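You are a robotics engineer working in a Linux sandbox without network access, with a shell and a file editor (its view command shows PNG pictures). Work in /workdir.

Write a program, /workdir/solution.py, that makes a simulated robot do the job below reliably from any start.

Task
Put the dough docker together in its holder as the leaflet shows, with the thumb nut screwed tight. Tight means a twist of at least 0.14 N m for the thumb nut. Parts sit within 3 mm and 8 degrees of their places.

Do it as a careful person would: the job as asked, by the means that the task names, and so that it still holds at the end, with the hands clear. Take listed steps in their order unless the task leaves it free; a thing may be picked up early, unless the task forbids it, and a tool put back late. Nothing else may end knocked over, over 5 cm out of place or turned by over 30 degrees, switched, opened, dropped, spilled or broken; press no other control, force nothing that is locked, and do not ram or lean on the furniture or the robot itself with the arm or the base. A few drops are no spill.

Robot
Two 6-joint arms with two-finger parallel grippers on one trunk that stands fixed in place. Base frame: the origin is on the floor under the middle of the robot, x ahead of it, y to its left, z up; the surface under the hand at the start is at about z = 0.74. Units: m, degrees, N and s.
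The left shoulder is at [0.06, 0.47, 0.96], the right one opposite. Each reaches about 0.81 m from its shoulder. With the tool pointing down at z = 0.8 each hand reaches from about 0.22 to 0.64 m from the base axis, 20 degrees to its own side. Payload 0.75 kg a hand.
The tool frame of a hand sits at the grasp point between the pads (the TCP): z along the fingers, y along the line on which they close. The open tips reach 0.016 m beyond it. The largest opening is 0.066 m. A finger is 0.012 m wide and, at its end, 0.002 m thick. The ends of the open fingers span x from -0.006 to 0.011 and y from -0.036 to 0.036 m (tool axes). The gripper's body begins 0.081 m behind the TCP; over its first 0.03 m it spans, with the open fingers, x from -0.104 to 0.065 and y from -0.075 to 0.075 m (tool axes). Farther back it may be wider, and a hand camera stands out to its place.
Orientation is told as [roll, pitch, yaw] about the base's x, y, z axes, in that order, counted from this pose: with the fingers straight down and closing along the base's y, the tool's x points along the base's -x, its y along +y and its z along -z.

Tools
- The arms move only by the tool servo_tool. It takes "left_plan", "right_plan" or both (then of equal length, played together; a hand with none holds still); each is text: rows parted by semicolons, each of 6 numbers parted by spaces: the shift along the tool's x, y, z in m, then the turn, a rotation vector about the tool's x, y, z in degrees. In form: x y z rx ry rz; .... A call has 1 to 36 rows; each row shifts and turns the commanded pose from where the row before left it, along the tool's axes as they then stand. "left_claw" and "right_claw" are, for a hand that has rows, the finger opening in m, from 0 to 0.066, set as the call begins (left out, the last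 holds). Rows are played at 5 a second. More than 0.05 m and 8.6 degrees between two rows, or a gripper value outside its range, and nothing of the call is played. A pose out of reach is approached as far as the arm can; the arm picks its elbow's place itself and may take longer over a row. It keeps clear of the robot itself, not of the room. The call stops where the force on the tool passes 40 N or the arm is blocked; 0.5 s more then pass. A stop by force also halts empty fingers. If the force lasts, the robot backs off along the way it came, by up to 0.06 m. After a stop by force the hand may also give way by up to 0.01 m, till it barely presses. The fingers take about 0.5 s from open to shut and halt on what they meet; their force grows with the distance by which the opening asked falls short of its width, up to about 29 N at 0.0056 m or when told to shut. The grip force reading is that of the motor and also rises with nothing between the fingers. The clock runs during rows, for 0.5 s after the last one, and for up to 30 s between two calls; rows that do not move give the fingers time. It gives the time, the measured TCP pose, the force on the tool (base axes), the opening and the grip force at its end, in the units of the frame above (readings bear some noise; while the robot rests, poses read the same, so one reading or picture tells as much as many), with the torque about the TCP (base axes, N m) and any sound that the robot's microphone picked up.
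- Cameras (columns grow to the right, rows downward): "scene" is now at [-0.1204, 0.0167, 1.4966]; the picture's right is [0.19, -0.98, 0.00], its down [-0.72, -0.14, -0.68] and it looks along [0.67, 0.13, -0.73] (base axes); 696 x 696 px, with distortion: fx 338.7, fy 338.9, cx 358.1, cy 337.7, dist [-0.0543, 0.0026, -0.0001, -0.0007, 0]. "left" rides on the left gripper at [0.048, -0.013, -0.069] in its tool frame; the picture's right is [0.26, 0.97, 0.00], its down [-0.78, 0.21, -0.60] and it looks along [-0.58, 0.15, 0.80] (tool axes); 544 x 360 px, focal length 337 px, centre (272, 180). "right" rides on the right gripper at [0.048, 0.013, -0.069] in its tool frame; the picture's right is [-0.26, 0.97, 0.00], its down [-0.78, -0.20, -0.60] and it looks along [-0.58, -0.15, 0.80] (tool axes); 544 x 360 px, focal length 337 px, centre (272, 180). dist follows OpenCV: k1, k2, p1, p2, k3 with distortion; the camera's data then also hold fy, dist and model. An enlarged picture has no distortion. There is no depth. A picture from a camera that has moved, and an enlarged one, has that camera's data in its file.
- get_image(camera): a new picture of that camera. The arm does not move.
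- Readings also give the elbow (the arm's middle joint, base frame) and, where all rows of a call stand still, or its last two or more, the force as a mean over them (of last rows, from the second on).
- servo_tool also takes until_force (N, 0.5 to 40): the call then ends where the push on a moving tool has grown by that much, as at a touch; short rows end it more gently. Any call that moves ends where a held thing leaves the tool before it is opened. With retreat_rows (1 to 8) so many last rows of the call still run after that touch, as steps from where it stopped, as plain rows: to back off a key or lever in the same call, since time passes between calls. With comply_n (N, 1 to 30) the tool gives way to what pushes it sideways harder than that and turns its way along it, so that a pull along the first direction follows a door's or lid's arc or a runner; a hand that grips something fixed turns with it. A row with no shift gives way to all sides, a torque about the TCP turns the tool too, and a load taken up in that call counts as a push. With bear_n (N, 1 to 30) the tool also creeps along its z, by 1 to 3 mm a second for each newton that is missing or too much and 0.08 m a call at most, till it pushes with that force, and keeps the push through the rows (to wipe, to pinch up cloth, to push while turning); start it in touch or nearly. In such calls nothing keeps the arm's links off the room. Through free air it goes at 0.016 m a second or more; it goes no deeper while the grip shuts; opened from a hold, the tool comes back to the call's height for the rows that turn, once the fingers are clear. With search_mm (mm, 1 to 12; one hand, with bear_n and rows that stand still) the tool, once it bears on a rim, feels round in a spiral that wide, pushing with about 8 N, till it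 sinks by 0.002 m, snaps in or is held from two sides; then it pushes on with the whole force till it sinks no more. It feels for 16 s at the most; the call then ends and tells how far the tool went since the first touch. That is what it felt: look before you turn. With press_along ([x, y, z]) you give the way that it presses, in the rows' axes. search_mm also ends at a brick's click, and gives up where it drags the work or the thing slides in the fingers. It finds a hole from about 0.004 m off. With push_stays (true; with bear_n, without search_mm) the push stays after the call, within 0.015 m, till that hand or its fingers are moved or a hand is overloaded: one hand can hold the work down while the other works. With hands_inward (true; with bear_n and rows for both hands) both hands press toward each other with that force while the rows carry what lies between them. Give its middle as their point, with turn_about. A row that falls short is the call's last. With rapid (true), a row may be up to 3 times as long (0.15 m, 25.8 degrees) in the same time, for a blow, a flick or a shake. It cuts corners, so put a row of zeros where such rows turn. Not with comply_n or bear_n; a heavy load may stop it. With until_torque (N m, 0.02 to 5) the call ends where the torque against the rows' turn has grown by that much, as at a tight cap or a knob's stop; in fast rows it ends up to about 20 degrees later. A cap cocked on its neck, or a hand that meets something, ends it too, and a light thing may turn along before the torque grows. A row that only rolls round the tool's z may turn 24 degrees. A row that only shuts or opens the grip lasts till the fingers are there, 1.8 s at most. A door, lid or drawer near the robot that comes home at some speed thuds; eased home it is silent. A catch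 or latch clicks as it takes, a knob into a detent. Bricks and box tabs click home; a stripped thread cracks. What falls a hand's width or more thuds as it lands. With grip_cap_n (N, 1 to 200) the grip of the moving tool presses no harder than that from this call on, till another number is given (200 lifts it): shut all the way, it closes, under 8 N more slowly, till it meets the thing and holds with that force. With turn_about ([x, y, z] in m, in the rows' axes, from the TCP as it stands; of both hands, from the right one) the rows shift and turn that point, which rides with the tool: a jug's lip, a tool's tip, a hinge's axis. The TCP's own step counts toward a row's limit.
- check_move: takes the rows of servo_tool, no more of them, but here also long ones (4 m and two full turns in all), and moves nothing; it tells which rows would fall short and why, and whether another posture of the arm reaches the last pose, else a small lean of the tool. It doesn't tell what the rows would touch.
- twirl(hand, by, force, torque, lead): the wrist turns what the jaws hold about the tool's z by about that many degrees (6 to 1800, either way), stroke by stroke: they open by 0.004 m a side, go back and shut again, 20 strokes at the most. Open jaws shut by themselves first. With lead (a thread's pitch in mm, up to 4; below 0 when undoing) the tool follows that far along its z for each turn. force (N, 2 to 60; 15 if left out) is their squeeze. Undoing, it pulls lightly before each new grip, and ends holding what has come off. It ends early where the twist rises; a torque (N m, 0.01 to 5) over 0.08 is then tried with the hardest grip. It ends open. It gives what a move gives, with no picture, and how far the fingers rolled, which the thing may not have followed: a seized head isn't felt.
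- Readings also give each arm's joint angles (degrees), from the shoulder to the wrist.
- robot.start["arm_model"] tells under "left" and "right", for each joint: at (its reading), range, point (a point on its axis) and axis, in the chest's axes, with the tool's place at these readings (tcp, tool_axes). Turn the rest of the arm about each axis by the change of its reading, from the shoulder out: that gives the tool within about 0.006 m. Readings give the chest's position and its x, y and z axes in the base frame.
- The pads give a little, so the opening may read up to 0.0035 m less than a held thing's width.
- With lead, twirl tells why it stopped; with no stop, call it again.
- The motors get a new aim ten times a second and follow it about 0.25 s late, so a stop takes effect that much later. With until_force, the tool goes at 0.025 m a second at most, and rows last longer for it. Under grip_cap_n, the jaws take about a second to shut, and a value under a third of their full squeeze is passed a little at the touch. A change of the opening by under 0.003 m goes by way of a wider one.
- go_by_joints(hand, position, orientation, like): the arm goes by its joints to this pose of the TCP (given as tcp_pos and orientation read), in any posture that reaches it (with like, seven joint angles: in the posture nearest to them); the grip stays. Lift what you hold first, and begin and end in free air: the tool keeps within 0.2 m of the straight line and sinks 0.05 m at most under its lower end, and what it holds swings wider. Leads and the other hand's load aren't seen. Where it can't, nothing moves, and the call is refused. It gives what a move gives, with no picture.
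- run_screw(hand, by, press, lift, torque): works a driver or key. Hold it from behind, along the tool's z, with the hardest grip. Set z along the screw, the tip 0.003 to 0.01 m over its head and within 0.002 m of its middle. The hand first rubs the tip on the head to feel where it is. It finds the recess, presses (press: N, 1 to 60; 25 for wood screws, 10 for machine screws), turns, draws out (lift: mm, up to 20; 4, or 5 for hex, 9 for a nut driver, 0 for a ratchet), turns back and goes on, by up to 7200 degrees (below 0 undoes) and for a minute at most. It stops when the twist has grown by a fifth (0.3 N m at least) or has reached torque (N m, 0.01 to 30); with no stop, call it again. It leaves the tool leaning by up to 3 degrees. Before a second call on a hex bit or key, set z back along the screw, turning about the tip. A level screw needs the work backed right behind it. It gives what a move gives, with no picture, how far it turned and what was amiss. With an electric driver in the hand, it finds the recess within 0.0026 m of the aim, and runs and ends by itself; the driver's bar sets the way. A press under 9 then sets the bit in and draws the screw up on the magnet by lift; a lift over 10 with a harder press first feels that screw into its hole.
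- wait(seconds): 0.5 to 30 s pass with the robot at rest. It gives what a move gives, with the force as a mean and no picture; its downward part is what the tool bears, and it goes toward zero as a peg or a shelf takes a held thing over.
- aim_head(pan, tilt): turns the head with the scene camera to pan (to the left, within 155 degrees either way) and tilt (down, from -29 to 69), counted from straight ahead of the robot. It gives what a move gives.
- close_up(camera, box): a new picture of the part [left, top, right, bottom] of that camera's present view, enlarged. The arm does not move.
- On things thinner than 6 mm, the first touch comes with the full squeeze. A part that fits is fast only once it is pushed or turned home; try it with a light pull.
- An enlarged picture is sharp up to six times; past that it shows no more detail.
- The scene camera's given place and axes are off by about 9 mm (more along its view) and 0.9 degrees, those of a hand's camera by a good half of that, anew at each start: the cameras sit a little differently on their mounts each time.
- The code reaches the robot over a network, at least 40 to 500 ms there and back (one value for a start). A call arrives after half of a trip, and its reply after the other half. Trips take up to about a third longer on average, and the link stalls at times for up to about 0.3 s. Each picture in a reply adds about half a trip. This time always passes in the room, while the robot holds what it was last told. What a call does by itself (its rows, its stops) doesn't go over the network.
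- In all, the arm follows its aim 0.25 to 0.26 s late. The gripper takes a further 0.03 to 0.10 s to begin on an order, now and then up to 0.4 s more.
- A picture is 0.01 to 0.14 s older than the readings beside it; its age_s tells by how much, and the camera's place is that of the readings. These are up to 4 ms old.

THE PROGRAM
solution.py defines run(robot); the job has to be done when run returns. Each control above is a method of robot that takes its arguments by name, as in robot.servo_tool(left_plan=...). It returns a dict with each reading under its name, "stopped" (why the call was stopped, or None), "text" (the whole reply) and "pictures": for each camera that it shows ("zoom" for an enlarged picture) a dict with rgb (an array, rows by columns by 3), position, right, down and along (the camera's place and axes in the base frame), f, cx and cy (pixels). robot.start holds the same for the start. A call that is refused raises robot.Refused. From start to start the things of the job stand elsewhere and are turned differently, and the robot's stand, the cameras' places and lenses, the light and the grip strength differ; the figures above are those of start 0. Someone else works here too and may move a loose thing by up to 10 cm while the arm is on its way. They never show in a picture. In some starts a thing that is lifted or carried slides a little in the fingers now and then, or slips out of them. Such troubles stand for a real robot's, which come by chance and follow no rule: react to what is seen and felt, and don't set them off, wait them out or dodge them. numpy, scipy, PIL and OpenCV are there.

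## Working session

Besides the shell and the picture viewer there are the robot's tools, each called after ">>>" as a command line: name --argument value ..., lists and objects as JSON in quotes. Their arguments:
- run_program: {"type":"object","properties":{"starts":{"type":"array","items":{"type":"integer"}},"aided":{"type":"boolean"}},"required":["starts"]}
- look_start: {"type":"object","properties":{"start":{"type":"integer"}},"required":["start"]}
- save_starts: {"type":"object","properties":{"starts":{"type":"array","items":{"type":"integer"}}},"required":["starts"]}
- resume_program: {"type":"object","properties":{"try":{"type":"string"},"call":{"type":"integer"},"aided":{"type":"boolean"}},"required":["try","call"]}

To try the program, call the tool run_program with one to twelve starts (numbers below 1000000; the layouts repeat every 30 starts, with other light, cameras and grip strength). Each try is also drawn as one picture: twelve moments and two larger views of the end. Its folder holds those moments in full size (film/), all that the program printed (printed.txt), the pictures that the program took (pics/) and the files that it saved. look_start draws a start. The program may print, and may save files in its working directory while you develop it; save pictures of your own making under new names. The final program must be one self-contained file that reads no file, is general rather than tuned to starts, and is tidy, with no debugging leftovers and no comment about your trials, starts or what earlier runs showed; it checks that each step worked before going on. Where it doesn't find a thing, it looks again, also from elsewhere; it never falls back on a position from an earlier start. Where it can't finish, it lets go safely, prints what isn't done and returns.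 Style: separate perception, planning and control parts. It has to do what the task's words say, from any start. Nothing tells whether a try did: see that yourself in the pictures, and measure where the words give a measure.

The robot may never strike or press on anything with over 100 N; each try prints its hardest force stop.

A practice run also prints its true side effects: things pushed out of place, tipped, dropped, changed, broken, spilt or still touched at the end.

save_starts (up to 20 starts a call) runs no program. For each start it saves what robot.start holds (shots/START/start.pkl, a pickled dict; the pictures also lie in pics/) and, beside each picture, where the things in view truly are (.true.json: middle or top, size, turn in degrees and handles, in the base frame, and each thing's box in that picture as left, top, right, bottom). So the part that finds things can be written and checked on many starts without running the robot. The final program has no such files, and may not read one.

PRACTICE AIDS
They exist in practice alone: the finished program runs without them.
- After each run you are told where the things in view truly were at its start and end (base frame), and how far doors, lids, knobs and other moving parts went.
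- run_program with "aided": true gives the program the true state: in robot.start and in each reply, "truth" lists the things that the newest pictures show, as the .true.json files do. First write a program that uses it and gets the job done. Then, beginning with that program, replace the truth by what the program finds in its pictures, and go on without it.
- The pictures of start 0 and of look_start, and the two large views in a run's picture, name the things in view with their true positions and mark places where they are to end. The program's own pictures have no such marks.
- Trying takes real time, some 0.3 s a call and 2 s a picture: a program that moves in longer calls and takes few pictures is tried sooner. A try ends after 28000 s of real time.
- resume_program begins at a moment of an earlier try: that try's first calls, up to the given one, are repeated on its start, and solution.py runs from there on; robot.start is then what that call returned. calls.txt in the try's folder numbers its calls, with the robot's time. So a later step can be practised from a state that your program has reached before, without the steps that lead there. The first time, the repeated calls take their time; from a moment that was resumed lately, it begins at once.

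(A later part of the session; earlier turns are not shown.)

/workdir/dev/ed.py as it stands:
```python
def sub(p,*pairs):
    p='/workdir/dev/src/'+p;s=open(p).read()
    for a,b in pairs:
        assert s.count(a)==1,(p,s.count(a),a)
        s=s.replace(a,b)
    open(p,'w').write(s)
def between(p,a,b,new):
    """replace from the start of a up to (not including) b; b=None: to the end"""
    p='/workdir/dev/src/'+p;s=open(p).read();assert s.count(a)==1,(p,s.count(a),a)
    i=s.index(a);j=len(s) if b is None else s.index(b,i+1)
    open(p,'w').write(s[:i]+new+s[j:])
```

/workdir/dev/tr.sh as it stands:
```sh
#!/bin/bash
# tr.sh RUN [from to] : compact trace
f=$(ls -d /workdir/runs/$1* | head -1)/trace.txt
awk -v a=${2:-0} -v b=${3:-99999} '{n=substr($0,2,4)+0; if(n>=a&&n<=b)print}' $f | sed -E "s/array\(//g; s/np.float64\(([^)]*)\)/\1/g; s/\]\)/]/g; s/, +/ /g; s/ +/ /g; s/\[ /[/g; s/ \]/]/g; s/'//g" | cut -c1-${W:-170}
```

>>> run_program --starts '[0,2,14]' --aided true

```text
start 0: the program ran to its end; ended at 585 s after 390 calls; force stops 0; side effects: none; picture: runs/017_start0/film.png
truly, at the start (base frame, m): end bush middle [0.599, -0.159, 0.745], turned 2.0 degrees; pin wheel middle [0.222, 0.221, 0.746], turned -2.0 degrees; wheel spacer middle [0.269, 0.471, 0.745], turned 8.0 degrees; pin wheel middle [0.369, 0.412, 0.746], turned 83.0 degrees; wheel spacer middle [0.327, 0.273, 0.745], turned -48.0 degrees; pin wheel middle [0.453, 0.236, 0.746], turned 40.0 degrees; wheel spacer middle [0.38, -0.11, 0.745], turned 77.0 degrees; pin wheel middle [0.509, 0.425, 0.746], turned -175.0 degrees; wheel spacer middle [0.267, 0.095, 0.745], turned -99.0 degrees; pin wheel middle [0.542, 0.229, 0.746], turned 96.0 degrees; wheel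 spacer middle [0.513, 0.055, 0.745], turned 0.0 degrees; pin wheel middle [0.233, 0.309, 0.746], turned -74.0 degrees; end bush middle [0.255, -0.132, 0.745], turned -15.0 degrees; thumb nut middle [0.319, -0.024, 0.75], turned -105.0 degrees; docker frame middle [0.4, 0.074, 0.842], turned -90.0 degrees; flower batter mould middle [0.375, -0.29, 0.759], turned -110.0 degrees
truly, at the end (base frame, m): end bush middle [0.269, -0.067, 0.745], turned 174.0 degrees; pin wheel middle [0.308, -0.122, 0.746], turned -23.0 degrees; pin wheel middle [0.399, 0.17, 0.817], turned -1.0 degrees; wheel spacer middle [0.399, 0.17, 0.806], turned -72.0 degrees; pin wheel middle [0.397, 0.17, 0.86], turned -2.0 degrees; wheel spacer middle [0.397, 0.17, 0.893], turned -92.0 degrees; pin wheel middle [0.399, 0.17, 0.795], turned 174.0 degrees; wheel spacer middle [0.397, 0.169, 0.871], turned -140.0 degrees; pin wheel middle [0.398, 0.17, 0.838], turned 29.0 degrees; pin wheel middle [0.397, 0.17, 0.882], turned -60.0 degrees; end bush middle [0.399, 0.17, 0.783], turned -36.0 degrees; thumb nut middle [0.317, -0.019, 0.75], turned -113.0 degrees; docker frame middle [0.399, 0.074, 0.842], turned -89.0 degrees; flower batter mould middle [0.375, -0.29, 0.759], turned -110.0 degrees; heart batter mould middle [0.287, -0.38, 0.759], turned -82.0 degrees; clover batter mould middle [0.46, -0.38, 0.759], turned -76.0 degrees
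truly, parts that move: pizza box right front ear turns from 90 (shut) to 0 (open) degrees: 0 at the start, 0 to 0 on the way, 0 at the end; pizza box right side turns from 90 (shut) to 0 (open) degrees: 0 at the start, 0 to 0 on the way, 0 at the end
Not done: the fingers don't get down to the pin wheel

start 2: the program ran to its end; ended at 1244 s after 650 calls; force stops 0; side effects: none; picture: runs/017_start2/film.png
truly, at the start (base frame, m): end bush middle [0.527, -0.127, 0.745], turned -98.0 degrees; pin wheel middle [0.589, 0.168, 0.746], turned 98.0 degrees; wheel spacer middle [0.523, 0.038, 0.745], turned 81.0 degrees; pin wheel middle [0.277, 0.224, 0.746], turned -78.0 degrees; wheel spacer middle [0.342, 0.001, 0.745], turned 130.0 degrees; pin wheel middle [0.479, 0.43, 0.746], turned -99.0 degrees; wheel spacer middle [0.39, 0.029, 0.745], turned -104.0 degrees; pin wheel middle [0.373, 0.168, 0.746], turned 6.0 degrees; wheel spacer middle [0.334, -0.084, 0.745], turned -56.0 degrees; pin wheel middle [0.47, 0.25, 0.746], turned 86.0 degrees; wheel spacer middle [0.657, -0.141, 0.745], turned 98.0 degrees; pin wheel middle [0.478, 0.326, 0.746], turned -7.0 degrees; end bush middle [0.595, -0.025, 0.745], turned 96.0 degrees; thumb nut middle [0.512, 0.109, 0.75], turned 55.0 degrees; docker frame middle [0.45, 0.074, 0.842], turned -90.0 degrees; flower batter mould middle [0.425, -0.29, 0.759], turned -110.0 degrees
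truly, at the end (base frame, m): end bush middle [0.448, 0.17, 0.915], turned 98.0 degrees; pin wheel middle [0.449, 0.171, 0.882], turned -124.0 degrees; wheel spacer middle [0.45, 0.17, 0.806], turned -148.0 degrees; pin wheel middle [0.449, 0.17, 0.838], turned 29.0 degrees; wheel spacer middle [0.45, 0.17, 0.827], turned 70.0 degrees; pin wheel middle [0.449, 0.17, 0.86], turned -89.0 degrees; wheel spacer middle [0.449, 0.171, 0.893], turned -148.0 degrees; pin wheel middle [0.449, 0.17, 0.904], turned -86.0 degrees; wheel spacer middle [0.449, 0.17, 0.871], turned -28.0 degrees; pin wheel middle [0.45, 0.17, 0.817], turned 176.0 degrees; pin wheel middle [0.449, 0.17, 0.795], turned 60.0 degrees; thumb nut middle [0.447, 0.17, 0.934], turned -74.0 degrees; docker frame middle [0.449, 0.074, 0.842], turned -90.0 degrees; rosette board middle [0.45, -0.58, 0.754], turned -90.0 degrees; dough docker leaflet middle [0.771, 0.16, 0.873], turned -88.0 degrees; heart batter mould middle [0.337, -0.38, 0.759], turned -82.0 degrees
truly, parts that move: pizza box right front ear turns from 90 (shut) to 0 (open) degrees: 0 at the start, 0 to 0 on the way, 0 at the end
Not done: the nut does not sit straight on the axle

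start 14: the program ran to its end; ended at 1419 s after 670 calls; force stops 0; side effects: none; picture: runs/017_start14/film.png
truly, at the start (base frame, m): end bush middle [0.331, -0.094, 0.745], turned 27.0 degrees; pin wheel middle [0.462, 0.422, 0.746], turned -139.0 degrees; wheel spacer middle [0.408, 0.049, 0.745], turned 41.0 degrees; pin wheel middle [0.584, 0.146, 0.746], turned -133.0 degrees; wheel spacer middle [0.352, 0.064, 0.745], turned -56.0 degrees; pin wheel middle [0.628, 0.257, 0.746], turned -94.0 degrees; wheel spacer middle [0.463, -0.004, 0.745], turned -129.0 degrees; pin wheel middle [0.504, 0.519, 0.746], turned 96.0 degrees; wheel spacer middle [0.617, -0.021, 0.745], turned -5.0 degrees; pin wheel middle [0.607, 0.405, 0.746], turned 62.0 degrees; wheel spacer middle [0.417, 0.127, 0.745], turned 170.0 degrees; pin wheel middle [0.4, 0.302, 0.746], turned -87.0 degrees; end bush middle [0.549, 0.03, 0.745], turned 164.0 degrees; thumb nut middle [0.293, 0.032, 0.75], turned 177.0 degrees; docker frame middle [0.5, 0.174, 0.842], turned -90.0 degrees; flower batter mould middle [0.475, -0.19, 0.759], turned -110.0 degrees
truly, at the end (base frame, m): pin wheel middle [0.5, 0.271, 0.795], turned -28.0 degrees; wheel spacer middle [0.5, 0.271, 0.827], turned 60.0 degrees; pin wheel middle [0.5, 0.271, 0.817], turned 150.0 degrees; pin wheel middle [0.5, 0.27, 0.904], turned -56.0 degrees; wheel spacer middle [0.5, 0.27, 0.893], turned -164.0 degrees; pin wheel middle [0.5, 0.271, 0.86], turned -24.0 degrees; wheel spacer middle [0.5, 0.271, 0.806], turned -146.0 degrees; pin wheel middle [0.5, 0.271, 0.882], turned 156.0 degrees; wheel spacer middle [0.5, 0.271, 0.871], turned 168.0 degrees; pin wheel middle [0.5, 0.271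, 0.838], turned 180.0 degrees; end bush middle [0.5, 0.27, 0.915], turned 136.0 degrees; thumb nut middle [0.499, 0.27, 0.934], turned 152.0 degrees; tomato dip middle [0.44, 0.655, 0.755], turned -90.0 degrees; pizza box right front ear middle [0.358, 0.744, 0.741], turned to 0.0 degrees (shut 90.0, open 0.0); herb dip middle [0.53, 0.655, 0.755], turned -90.0 degrees; pizza box right side middle [0.456, 0.743, 0.741], turned to 0.0 degrees (shut 90.0, open 0.0)
truly, parts that move: pizza box right front ear turns from 90 (shut) to 0 (open) degrees: 0 at the start, 0 to 0 on the way, 0 at the end; pizza box right side turns from 90 (shut) to 0 (open) degrees: 0 at the start, 0 to 0 on the way, 0 at the end
```

```bash
cd /workdir
W=210 dev/tr.sh 017_start14 | awk '/part 13/{f=1} f' | grep -v -E "miss|grip thumb" | sed -E 's/\{.*//' | awk 'NR<45 || NR>100' 
```

```text
[486 914.4] === part 13 thumb nut [292.4 15.1 750.] left heading 35.0 tilt 0.0 station 5.0 180.0 cost 0.0
[490 927.2] tip 0.82 ([493.9 265.2 935.5] [0.1 -3.7 -1.3] [-0.9 1.]) 
[491 927.2] fit end bush 1.0 ([-0.8 -0.1 -1.9] [-1.6 1.] 0.0) 
[491 927.2] stack 13 1.9
[491 927.2] axle [493.3 265.3 934.2] [-1. 1.1] q [-25.2 35.8 63.2 0.2 81.1 149.9]
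[493 930.5] tip 0.79 ([495. 264.7 934.9] [1.7 -0.6 0.7] [-2.2 1.4]) 
[494 930.5] fit end bush 0.99 ([-0.7 -0.4 -1.6] [-1.9 1.2] -0.0) 
[494 930.5] stack 13 1.6
[494 930.5] axle [494.6 264.5 933.8] [-1.5 1.4] q [-25.3 36.7 62.7 -0.2 81.1 104.9]
[496 933.8] tip 0.83 ([496.4 265.2 935.2] [1.8 0.8 1.4] [-2.4 1.2]) 
[497 933.8] fit end bush 1.0 ([-0.4 -0.7 -2.] [-2.1 1.2] 0.0) 
[497 933.8] stack 13 2.0
[497 933.8] axle [496.2 265. 934.] [-1.9 1.5] q [-25.6 37.3 61.3 0.1 81.4 59.9]
[499 937.4] tip 0.82 ([497.1 265.9 934.4] [0.9 0.9 0.4] [-3.1 1.2]) 
[500 937.4] fit end bush 1.0 ([-0.1 -0.2 -1.5] [-2.7 1.] -0.0) 
[500 937.4] stack 13 1.5
[500 937.4] axle [496.9 265.9 933.6] [-2.6 1.1] q [-25.3 37.7 60.5 0. 81.8 14.9]
[502 940.7] tip 0.77 ([497. 267.8 934.6] [0.1 1.9 1.] [-1.1 1.2]) 
[503 940.7] fit end bush 1.0 ([0.4 0.2 -1.4] [-2.8 0.6] -0.0) 
[503 940.7] stack 13 1.4
[503 940.7] axle [497. 267.9 933.9] [-2.7 0.6] q [-24.8 37.7 60.8 -0.2 81.7 -29.7]
[505 946.1] fit thumb nut 1.0 ([-1.8 10.7 -0.9] [-2.3 -1.6] -3.9) 
[507 947.9] fit thumb nut 0.88 ([1.8 2.7 0.1] [-3.5 -1.3] -4.0) 
[516 962.4] true nut [0.497 0.27 0.97] 147.0 2 
[516 962.4] fit thumb nut 0.73 ([2. 0.4 0.4] [-1.9 0.5] 10.8) 
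[521 969.3] on tip [-0. -0.3 -1.8] [-0.9 0.8 3.7] -0.5
[522 974.7] STOP stopped in row 15 (left hand): the torque grew by the amount asked; the commanded pose is now the measured one F [2.9 0.1 2.6] T [0.03 0.07 -0.04]
[522 974.7] swing -71.7 F [2.9 0.1 2.6] T [0.03 0.07 -0.04] w 28.4 lag [0. 0. 0. 0. 0. 0.]
[523 976.0] === seated
[524 980.1] swing 73.1 F [2.1 -0.8 -1.4] T [-0.03 -0.04 -0.04] w 47.3 lag [-0.1 -1.2 -0.1 0.1 0.1 -0.2]
[525 980.1] true nut [0.497 0.27 0.941] 80.0 1 
[525 980.1] fit thumb nut 0.8 ([1.1 -0.4 -0.2] [-5.1 -0.3] -10.5) 
[525 980.1] nut depth 2.1 slip 5.6
[534 1016.6] swing -181.4 F [-1.7 -0.6 -4.8] T [0.34 0.15 0.04] w 28.2 lag [0.1 0.4 -0.6 -0.1 0.1 0.4]
[537 1027.2] swing 185.7 F [3.8 -2.9 -0.1] T [0.03 0.08 0.0] w 47.1 lag [0.1 -1.2 -0. 0.2 -0.1 -0.2]
[538 1027.2] true nut [0.498 0.27 0.941] -102.0 1 
[538 1027.2] fit thumb nut 0.81 ([1.7 -1. -0.1] [-5.4 0.4] -13.4) 
[538 1027.2] nut depth 2.7 slip -1.5
[547 1061.2] swing -185.0 F [3.5 -1.5 -9.2] T [0.24 0.28 0.04] w 28.2 lag [0. -1.7 -0.8 -0.1 0.2 0.8]
[550 1071.9] swing 179.2 F [5.4 -2.0 -0.1] T [0.07 0.08 0.01] w 47.3 lag [-0.1 -1. -0.3 0.1 0.1 -0.2]
[551 1071.9] true nut [0.498 0.27 0.94] 76.0 1 
[551 1071.9] fit thumb nut 0.75 ([2.5 -0.4 -0.1] [-4.8 -0.] -14.7) 
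[551 1071.9] nut depth 3.3 slip 3.7
[559 1105.0] swing -179.4 F [-2.2 1.3 -3.7] T [0.0 -0.1 0.08] w 27.9 lag [-0.1 0.2 -0.6 -0.1 -0. 0.8]
[661 1389.2] nut depth 8.3 slip 11.2
[667 1409.8] STOP stopped in row 29 (left hand): the held thing left the tool; the commanded pose is now the measured one F [0.3 0.0 -0.3] T [-0.03 0.0 -0.02]
[667 1409.8] swing -98.7 F [0.3 0.0 -0.3] T [-0.03 0.0 -0.02] w 0.0 lag [0. 0. 0. 0. 0. 0.]
```

```bash
cd /workdir && ls && wc -l dev/src/*.py && cat dev/src/53_nut.py dev/src/60_job.py
```

```text
__pycache__
dev
pics
runs
shots
solution.py
start0
   302 dev/src/10_geometry.py
   241 dev/src/20_outline.py
   115 dev/src/22_shapes.py
   172 dev/src/24_cameras.py
   132 dev/src/26_survey.py
   334 dev/src/40_planning.py
   144 dev/src/42_strategy.py
   181 dev/src/50_control.py
   258 dev/src/52_hand.py
   103 dev/src/53_nut.py
   128 dev/src/54_survey.py
    96 dev/src/60_job.py
  2206 total


# ---- Screwing the nut on ---------------------------------------------------------------------

class NutDriver:
    """Turns the nut stroke by stroke. The hand may lean, so it swings around the axle rather than rolling."""

    OVERLAP = 12 * DEG
    PITCH = 1 * MM
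    TRAVEL = AXLE_TOP - stack_height(len(STACK))
    RUNNING_GRIP, RUNNING_TWIST = 10.0, 0.12
    TIGHTENING_GRIP, TIGHTENING_TWIST = 22.0, 0.2

    def __init__(self, hand, station):
        """Find the tip from all sides of the stroke, as the readings' errors differ between them."""
        self.hand, self.station = hand, station
        self.headings = np.linspace(station.heading - station.stroke, station.heading, int(station.stroke / (50 * DEG)) + 2)
        self.tips = [hand.sight_axle(NUT, heading, station.tilt) for heading in self.headings]
        self.heading, self.depth, self.yaw = station.heading, 2 * MM, 0.0

    def foot(self, heading, depth):
        """The pose of the nut's foot, so far below the tip, for the hand at that heading."""
        values = [np.interp(heading, self.headings, column) for column in np.array([(*t.p, *t.axis) for t in self.tips]).T]
        return Pose(values[:3] - depth * UP, turn_between(UP, unit(vec(*values[3:]))))

    def pose(self, heading, depth):
        foot, axes = self.foot(heading, depth), tool_axes(heading, self.station.tilt)
        if self.hand.load:
            return self.hand.holding(foot, axes)
        return grasp_pose(NUT, foot.p + NUT.height / 2 * foot.axis, levelled(axes, foot.axis))

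    def swing(self, heading, press, speed, **options):
        """Swing the hand to that heading at so many degrees a second."""
        arm, start = self.hand.arm, self.heading
        count = int(abs(heading - start) / (speed * DEG) * 5) + 1
        poses = [self.pose(start + share * (heading - start), self.depth + press) for share in np.r_[0, eased(count)]]
        before = arm.pose
        try:
            arm.follow([arm.kinematics.inverse(self.hand.planner.within_reach(pose)) for pose in poses], rest=1, **options)
        finally:
            turned = wrap((arm.pose @ before.inverse()).yaw - (heading - start) / 2) + (heading - start) / 2
            self.heading += turned
            note("   swing", dg(turned), "F", arm.reading("force"), "T", arm.reading("torque"), "w", mm(arm.opening), "lag", dg(arm.command - arm.joints))  #DEV
            if self.hand.load:
                self.yaw += turned
                self.depth -= turned / (2 * np.pi) * self.PITCH

    def start(self):
        """Set the nut in the hand on the tip."""
        hand, station = self.hand, self.station
        hand.set_on_tip(self.foot(station.heading, 0), tool_axes(station.heading, station.tilt), 4 * MM)
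        self.yaw = (hand.arm.pose @ hand.load.pose).yaw
        self.depth = min(self.foot(station.heading, 0).p[2] - hand.arm.pose.out(hand.load.foot)[2], 3 * MM)
        hand.world.count += 1

    def stroke(self, press, speed, twist):
        """Turn the nut and let it go; tell whether it held against that twist."""
        try:
            self.swing(self.headings[0], press, speed, until_torque=twist)
            return False
        except Stopped:
            return True
        finally:
            self.hand.let_go()

    def look(self):
        """The nut as seen between the open fingers."""
        foot = self.foot(self.heading, self.depth)
        guess = Part(NUT, Pose(foot.p + NUT.height / 2 * foot.axis, foot.R @ rot_z(self.yaw)))
        seen = self.hand.see_closely(guess)
        if norm((seen.pose.p - guess.pose.p)[:2]) > 5 * MM or angle_between(seen.pose.axis, foot.axis) > 12 * DEG:
            raise Trouble("the nut does not sit straight on the axle")
        self.depth += 0.5 * (guess.pose.p - seen.pose.p)[2]
        note("   nut depth", mm(self.depth), "slip", dg(wrap(seen.pose.yaw - self.yaw, NUT.period)))  #DEV
        self.yaw += wrap(seen.pose.yaw - self.yaw, NUT.period)
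        return Part(NUT, Pose(vec(*seen.pose.p[:2], foot.p[2] + NUT.height / 2), foot.R @ rot_z(self.yaw)))

    def regrip(self, force):
        """Go back and take the nut anew, with each pad across two lobes."""
        last = self.station.heading + self.OVERLAP
        self.swing(last - (last - self.yaw - NUT.period / 2) % NUT.period, 0, 36)
        nut = self.look()
        self.hand.settle(grasp_pose(NUT, nut.pose.p, levelled(tool_axes(self.heading, self.station.tilt), nut.pose.axis)), 1.3 * MM)
        self.hand.close_on(nut, force)

    def screw(self):
        """Run the nut down to the stack and tighten it."""
        for _ in range(int(2 * self.TRAVEL / self.PITCH * 2 * np.pi / self.station.stroke)):
            if not self.hand.load:
                self.regrip(self.RUNNING_GRIP)
            if self.stroke(2 * MM if self.depth < 5 * MM else 0.5 * MM, 30, self.RUNNING_TWIST):
                break
        else:
            raise Trouble("the nut does not run down the thread")
        note("=== seated")  #DEV
        for _ in range(4):
            self.regrip(self.TIGHTENING_GRIP)
            if self.stroke(0.5 * MM, 8, self.TIGHTENING_TWIST):
                return
        raise Trouble("the nut does not get tight")

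    def leave(self):
        self.hand.go(self.pose(self.heading, -10 * MM), 0.06)


# ======================================================================================
# The job
# ======================================================================================

class Job:
    """Takes one step after another, and looks over the table anew whenever one has not worked out."""

    MOST_TROUBLES = 12

    def __init__(self, robot):
        self.link = Link(robot)
        self.world = World()
        self.hands = {name: Hand(self.link, name, self.world) for name in HANDS}
        self.surveyor = Surveyor(self.link, self.world, self.hands)
        self.strategy = Strategy(self.world, {name: hand.planner for name, hand in self.hands.items()})
        self.last_hand = self.driver = None
        self.tight = False

    def hand(self, name):
        self.last_hand = name
        return self.surveyor.work(self.hands[name])

    def prepare(self):
        """Park the arms, and find each camera's place on its hand against a plain background."""
        for hand in self.hands.values():
            hand.arm.synchronise()
            calibrated = hand.camera.calibrate()
            hand.park()
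            if not calibrated and not hand.camera.calibrate():
                raise Trouble(f"the {hand.name} camera does not show the fingers")

    def step(self):
        for part in self.world.parts:
            move = self.strategy.tidying(part)
            note("tidy", part.kind.name, mm(part.pose.p), type(move).__name__, round(move.cost, 1), mm(move.shift if isinstance(move, Drag) else move.spot)) if move else None  #DEV
            if isinstance(move, Drag):
                return self.hand(move.hand).drag(part, move)
            if isinstance(move, Relay):
                self.hand(move.grasp.hand).take(part, move.grasp)
                return self.hand(move.grasp.hand).put_down(move.spot, move.placing)
        transfer = self.strategy.next_transfer(self.last_hand)
        if transfer is None:
            raise Trouble(f"there is no {ASSEMBLY[self.world.count].name} to be had")
        hand, station, kind = self.hand(transfer.grasp.hand), transfer.station, transfer.part.kind
        note("=== part", self.world.count, kind.name, mm(transfer.part.pose.p), hand.name, "heading", dg(transfer.grasp.heading), "tilt", dg(station.tilt), "station", dg(station.heading), dg(station.stroke), "cost", round(transfer.cost, 1))  #DEV
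        if kind is NUT:
            self.driver = NutDriver(hand, station)
            hand.take(transfer.part, transfer.grasp)
            return self.driver.start()
        tip = hand.sight_axle(kind, station.heading, station.tilt)
        hand.take(transfer.part, transfer.grasp)
        hand.thread(tip, station)

    def empty_hands(self):
        for hand in self.hands.values():
            if hand.load and hand.holds(hand.load.kind):
                part = Part(hand.load.kind, hand.arm.pose @ hand.load.pose)
                relay = self.strategy.relay_with(part, replace(hand.grasp, cost=0))
                if relay is None:
                    raise Trouble(f"there is no place to put the {part.kind.name} down")
                hand.put_down(relay.spot, relay.placing)
            hand.load = None

    def advance(self):
        if self.world.count == len(ASSEMBLY):
            self.driver.screw()
            self.tight = True
            self.driver.leave()
            return
        self.empty_hands()
        if not self.world.complete:
            self.surveyor.survey()
        self.step()

    def do(self):
        self.prepare()
        troubles = 0
        while not self.tight:
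            try:
                self.advance()
            except (Trouble, self.link.robot.Refused) as trouble:
                note("TROUBLE", trouble)  #DEV
                troubles += 1
                if troubles == self.MOST_TROUBLES:
                    raise Trouble(str(trouble)) from trouble
        self.surveyor.work(None)


def run(robot):
    job = Job(robot)
    try:
        job.do()
    except Trouble as trouble:
        print("Not done:", trouble)
```

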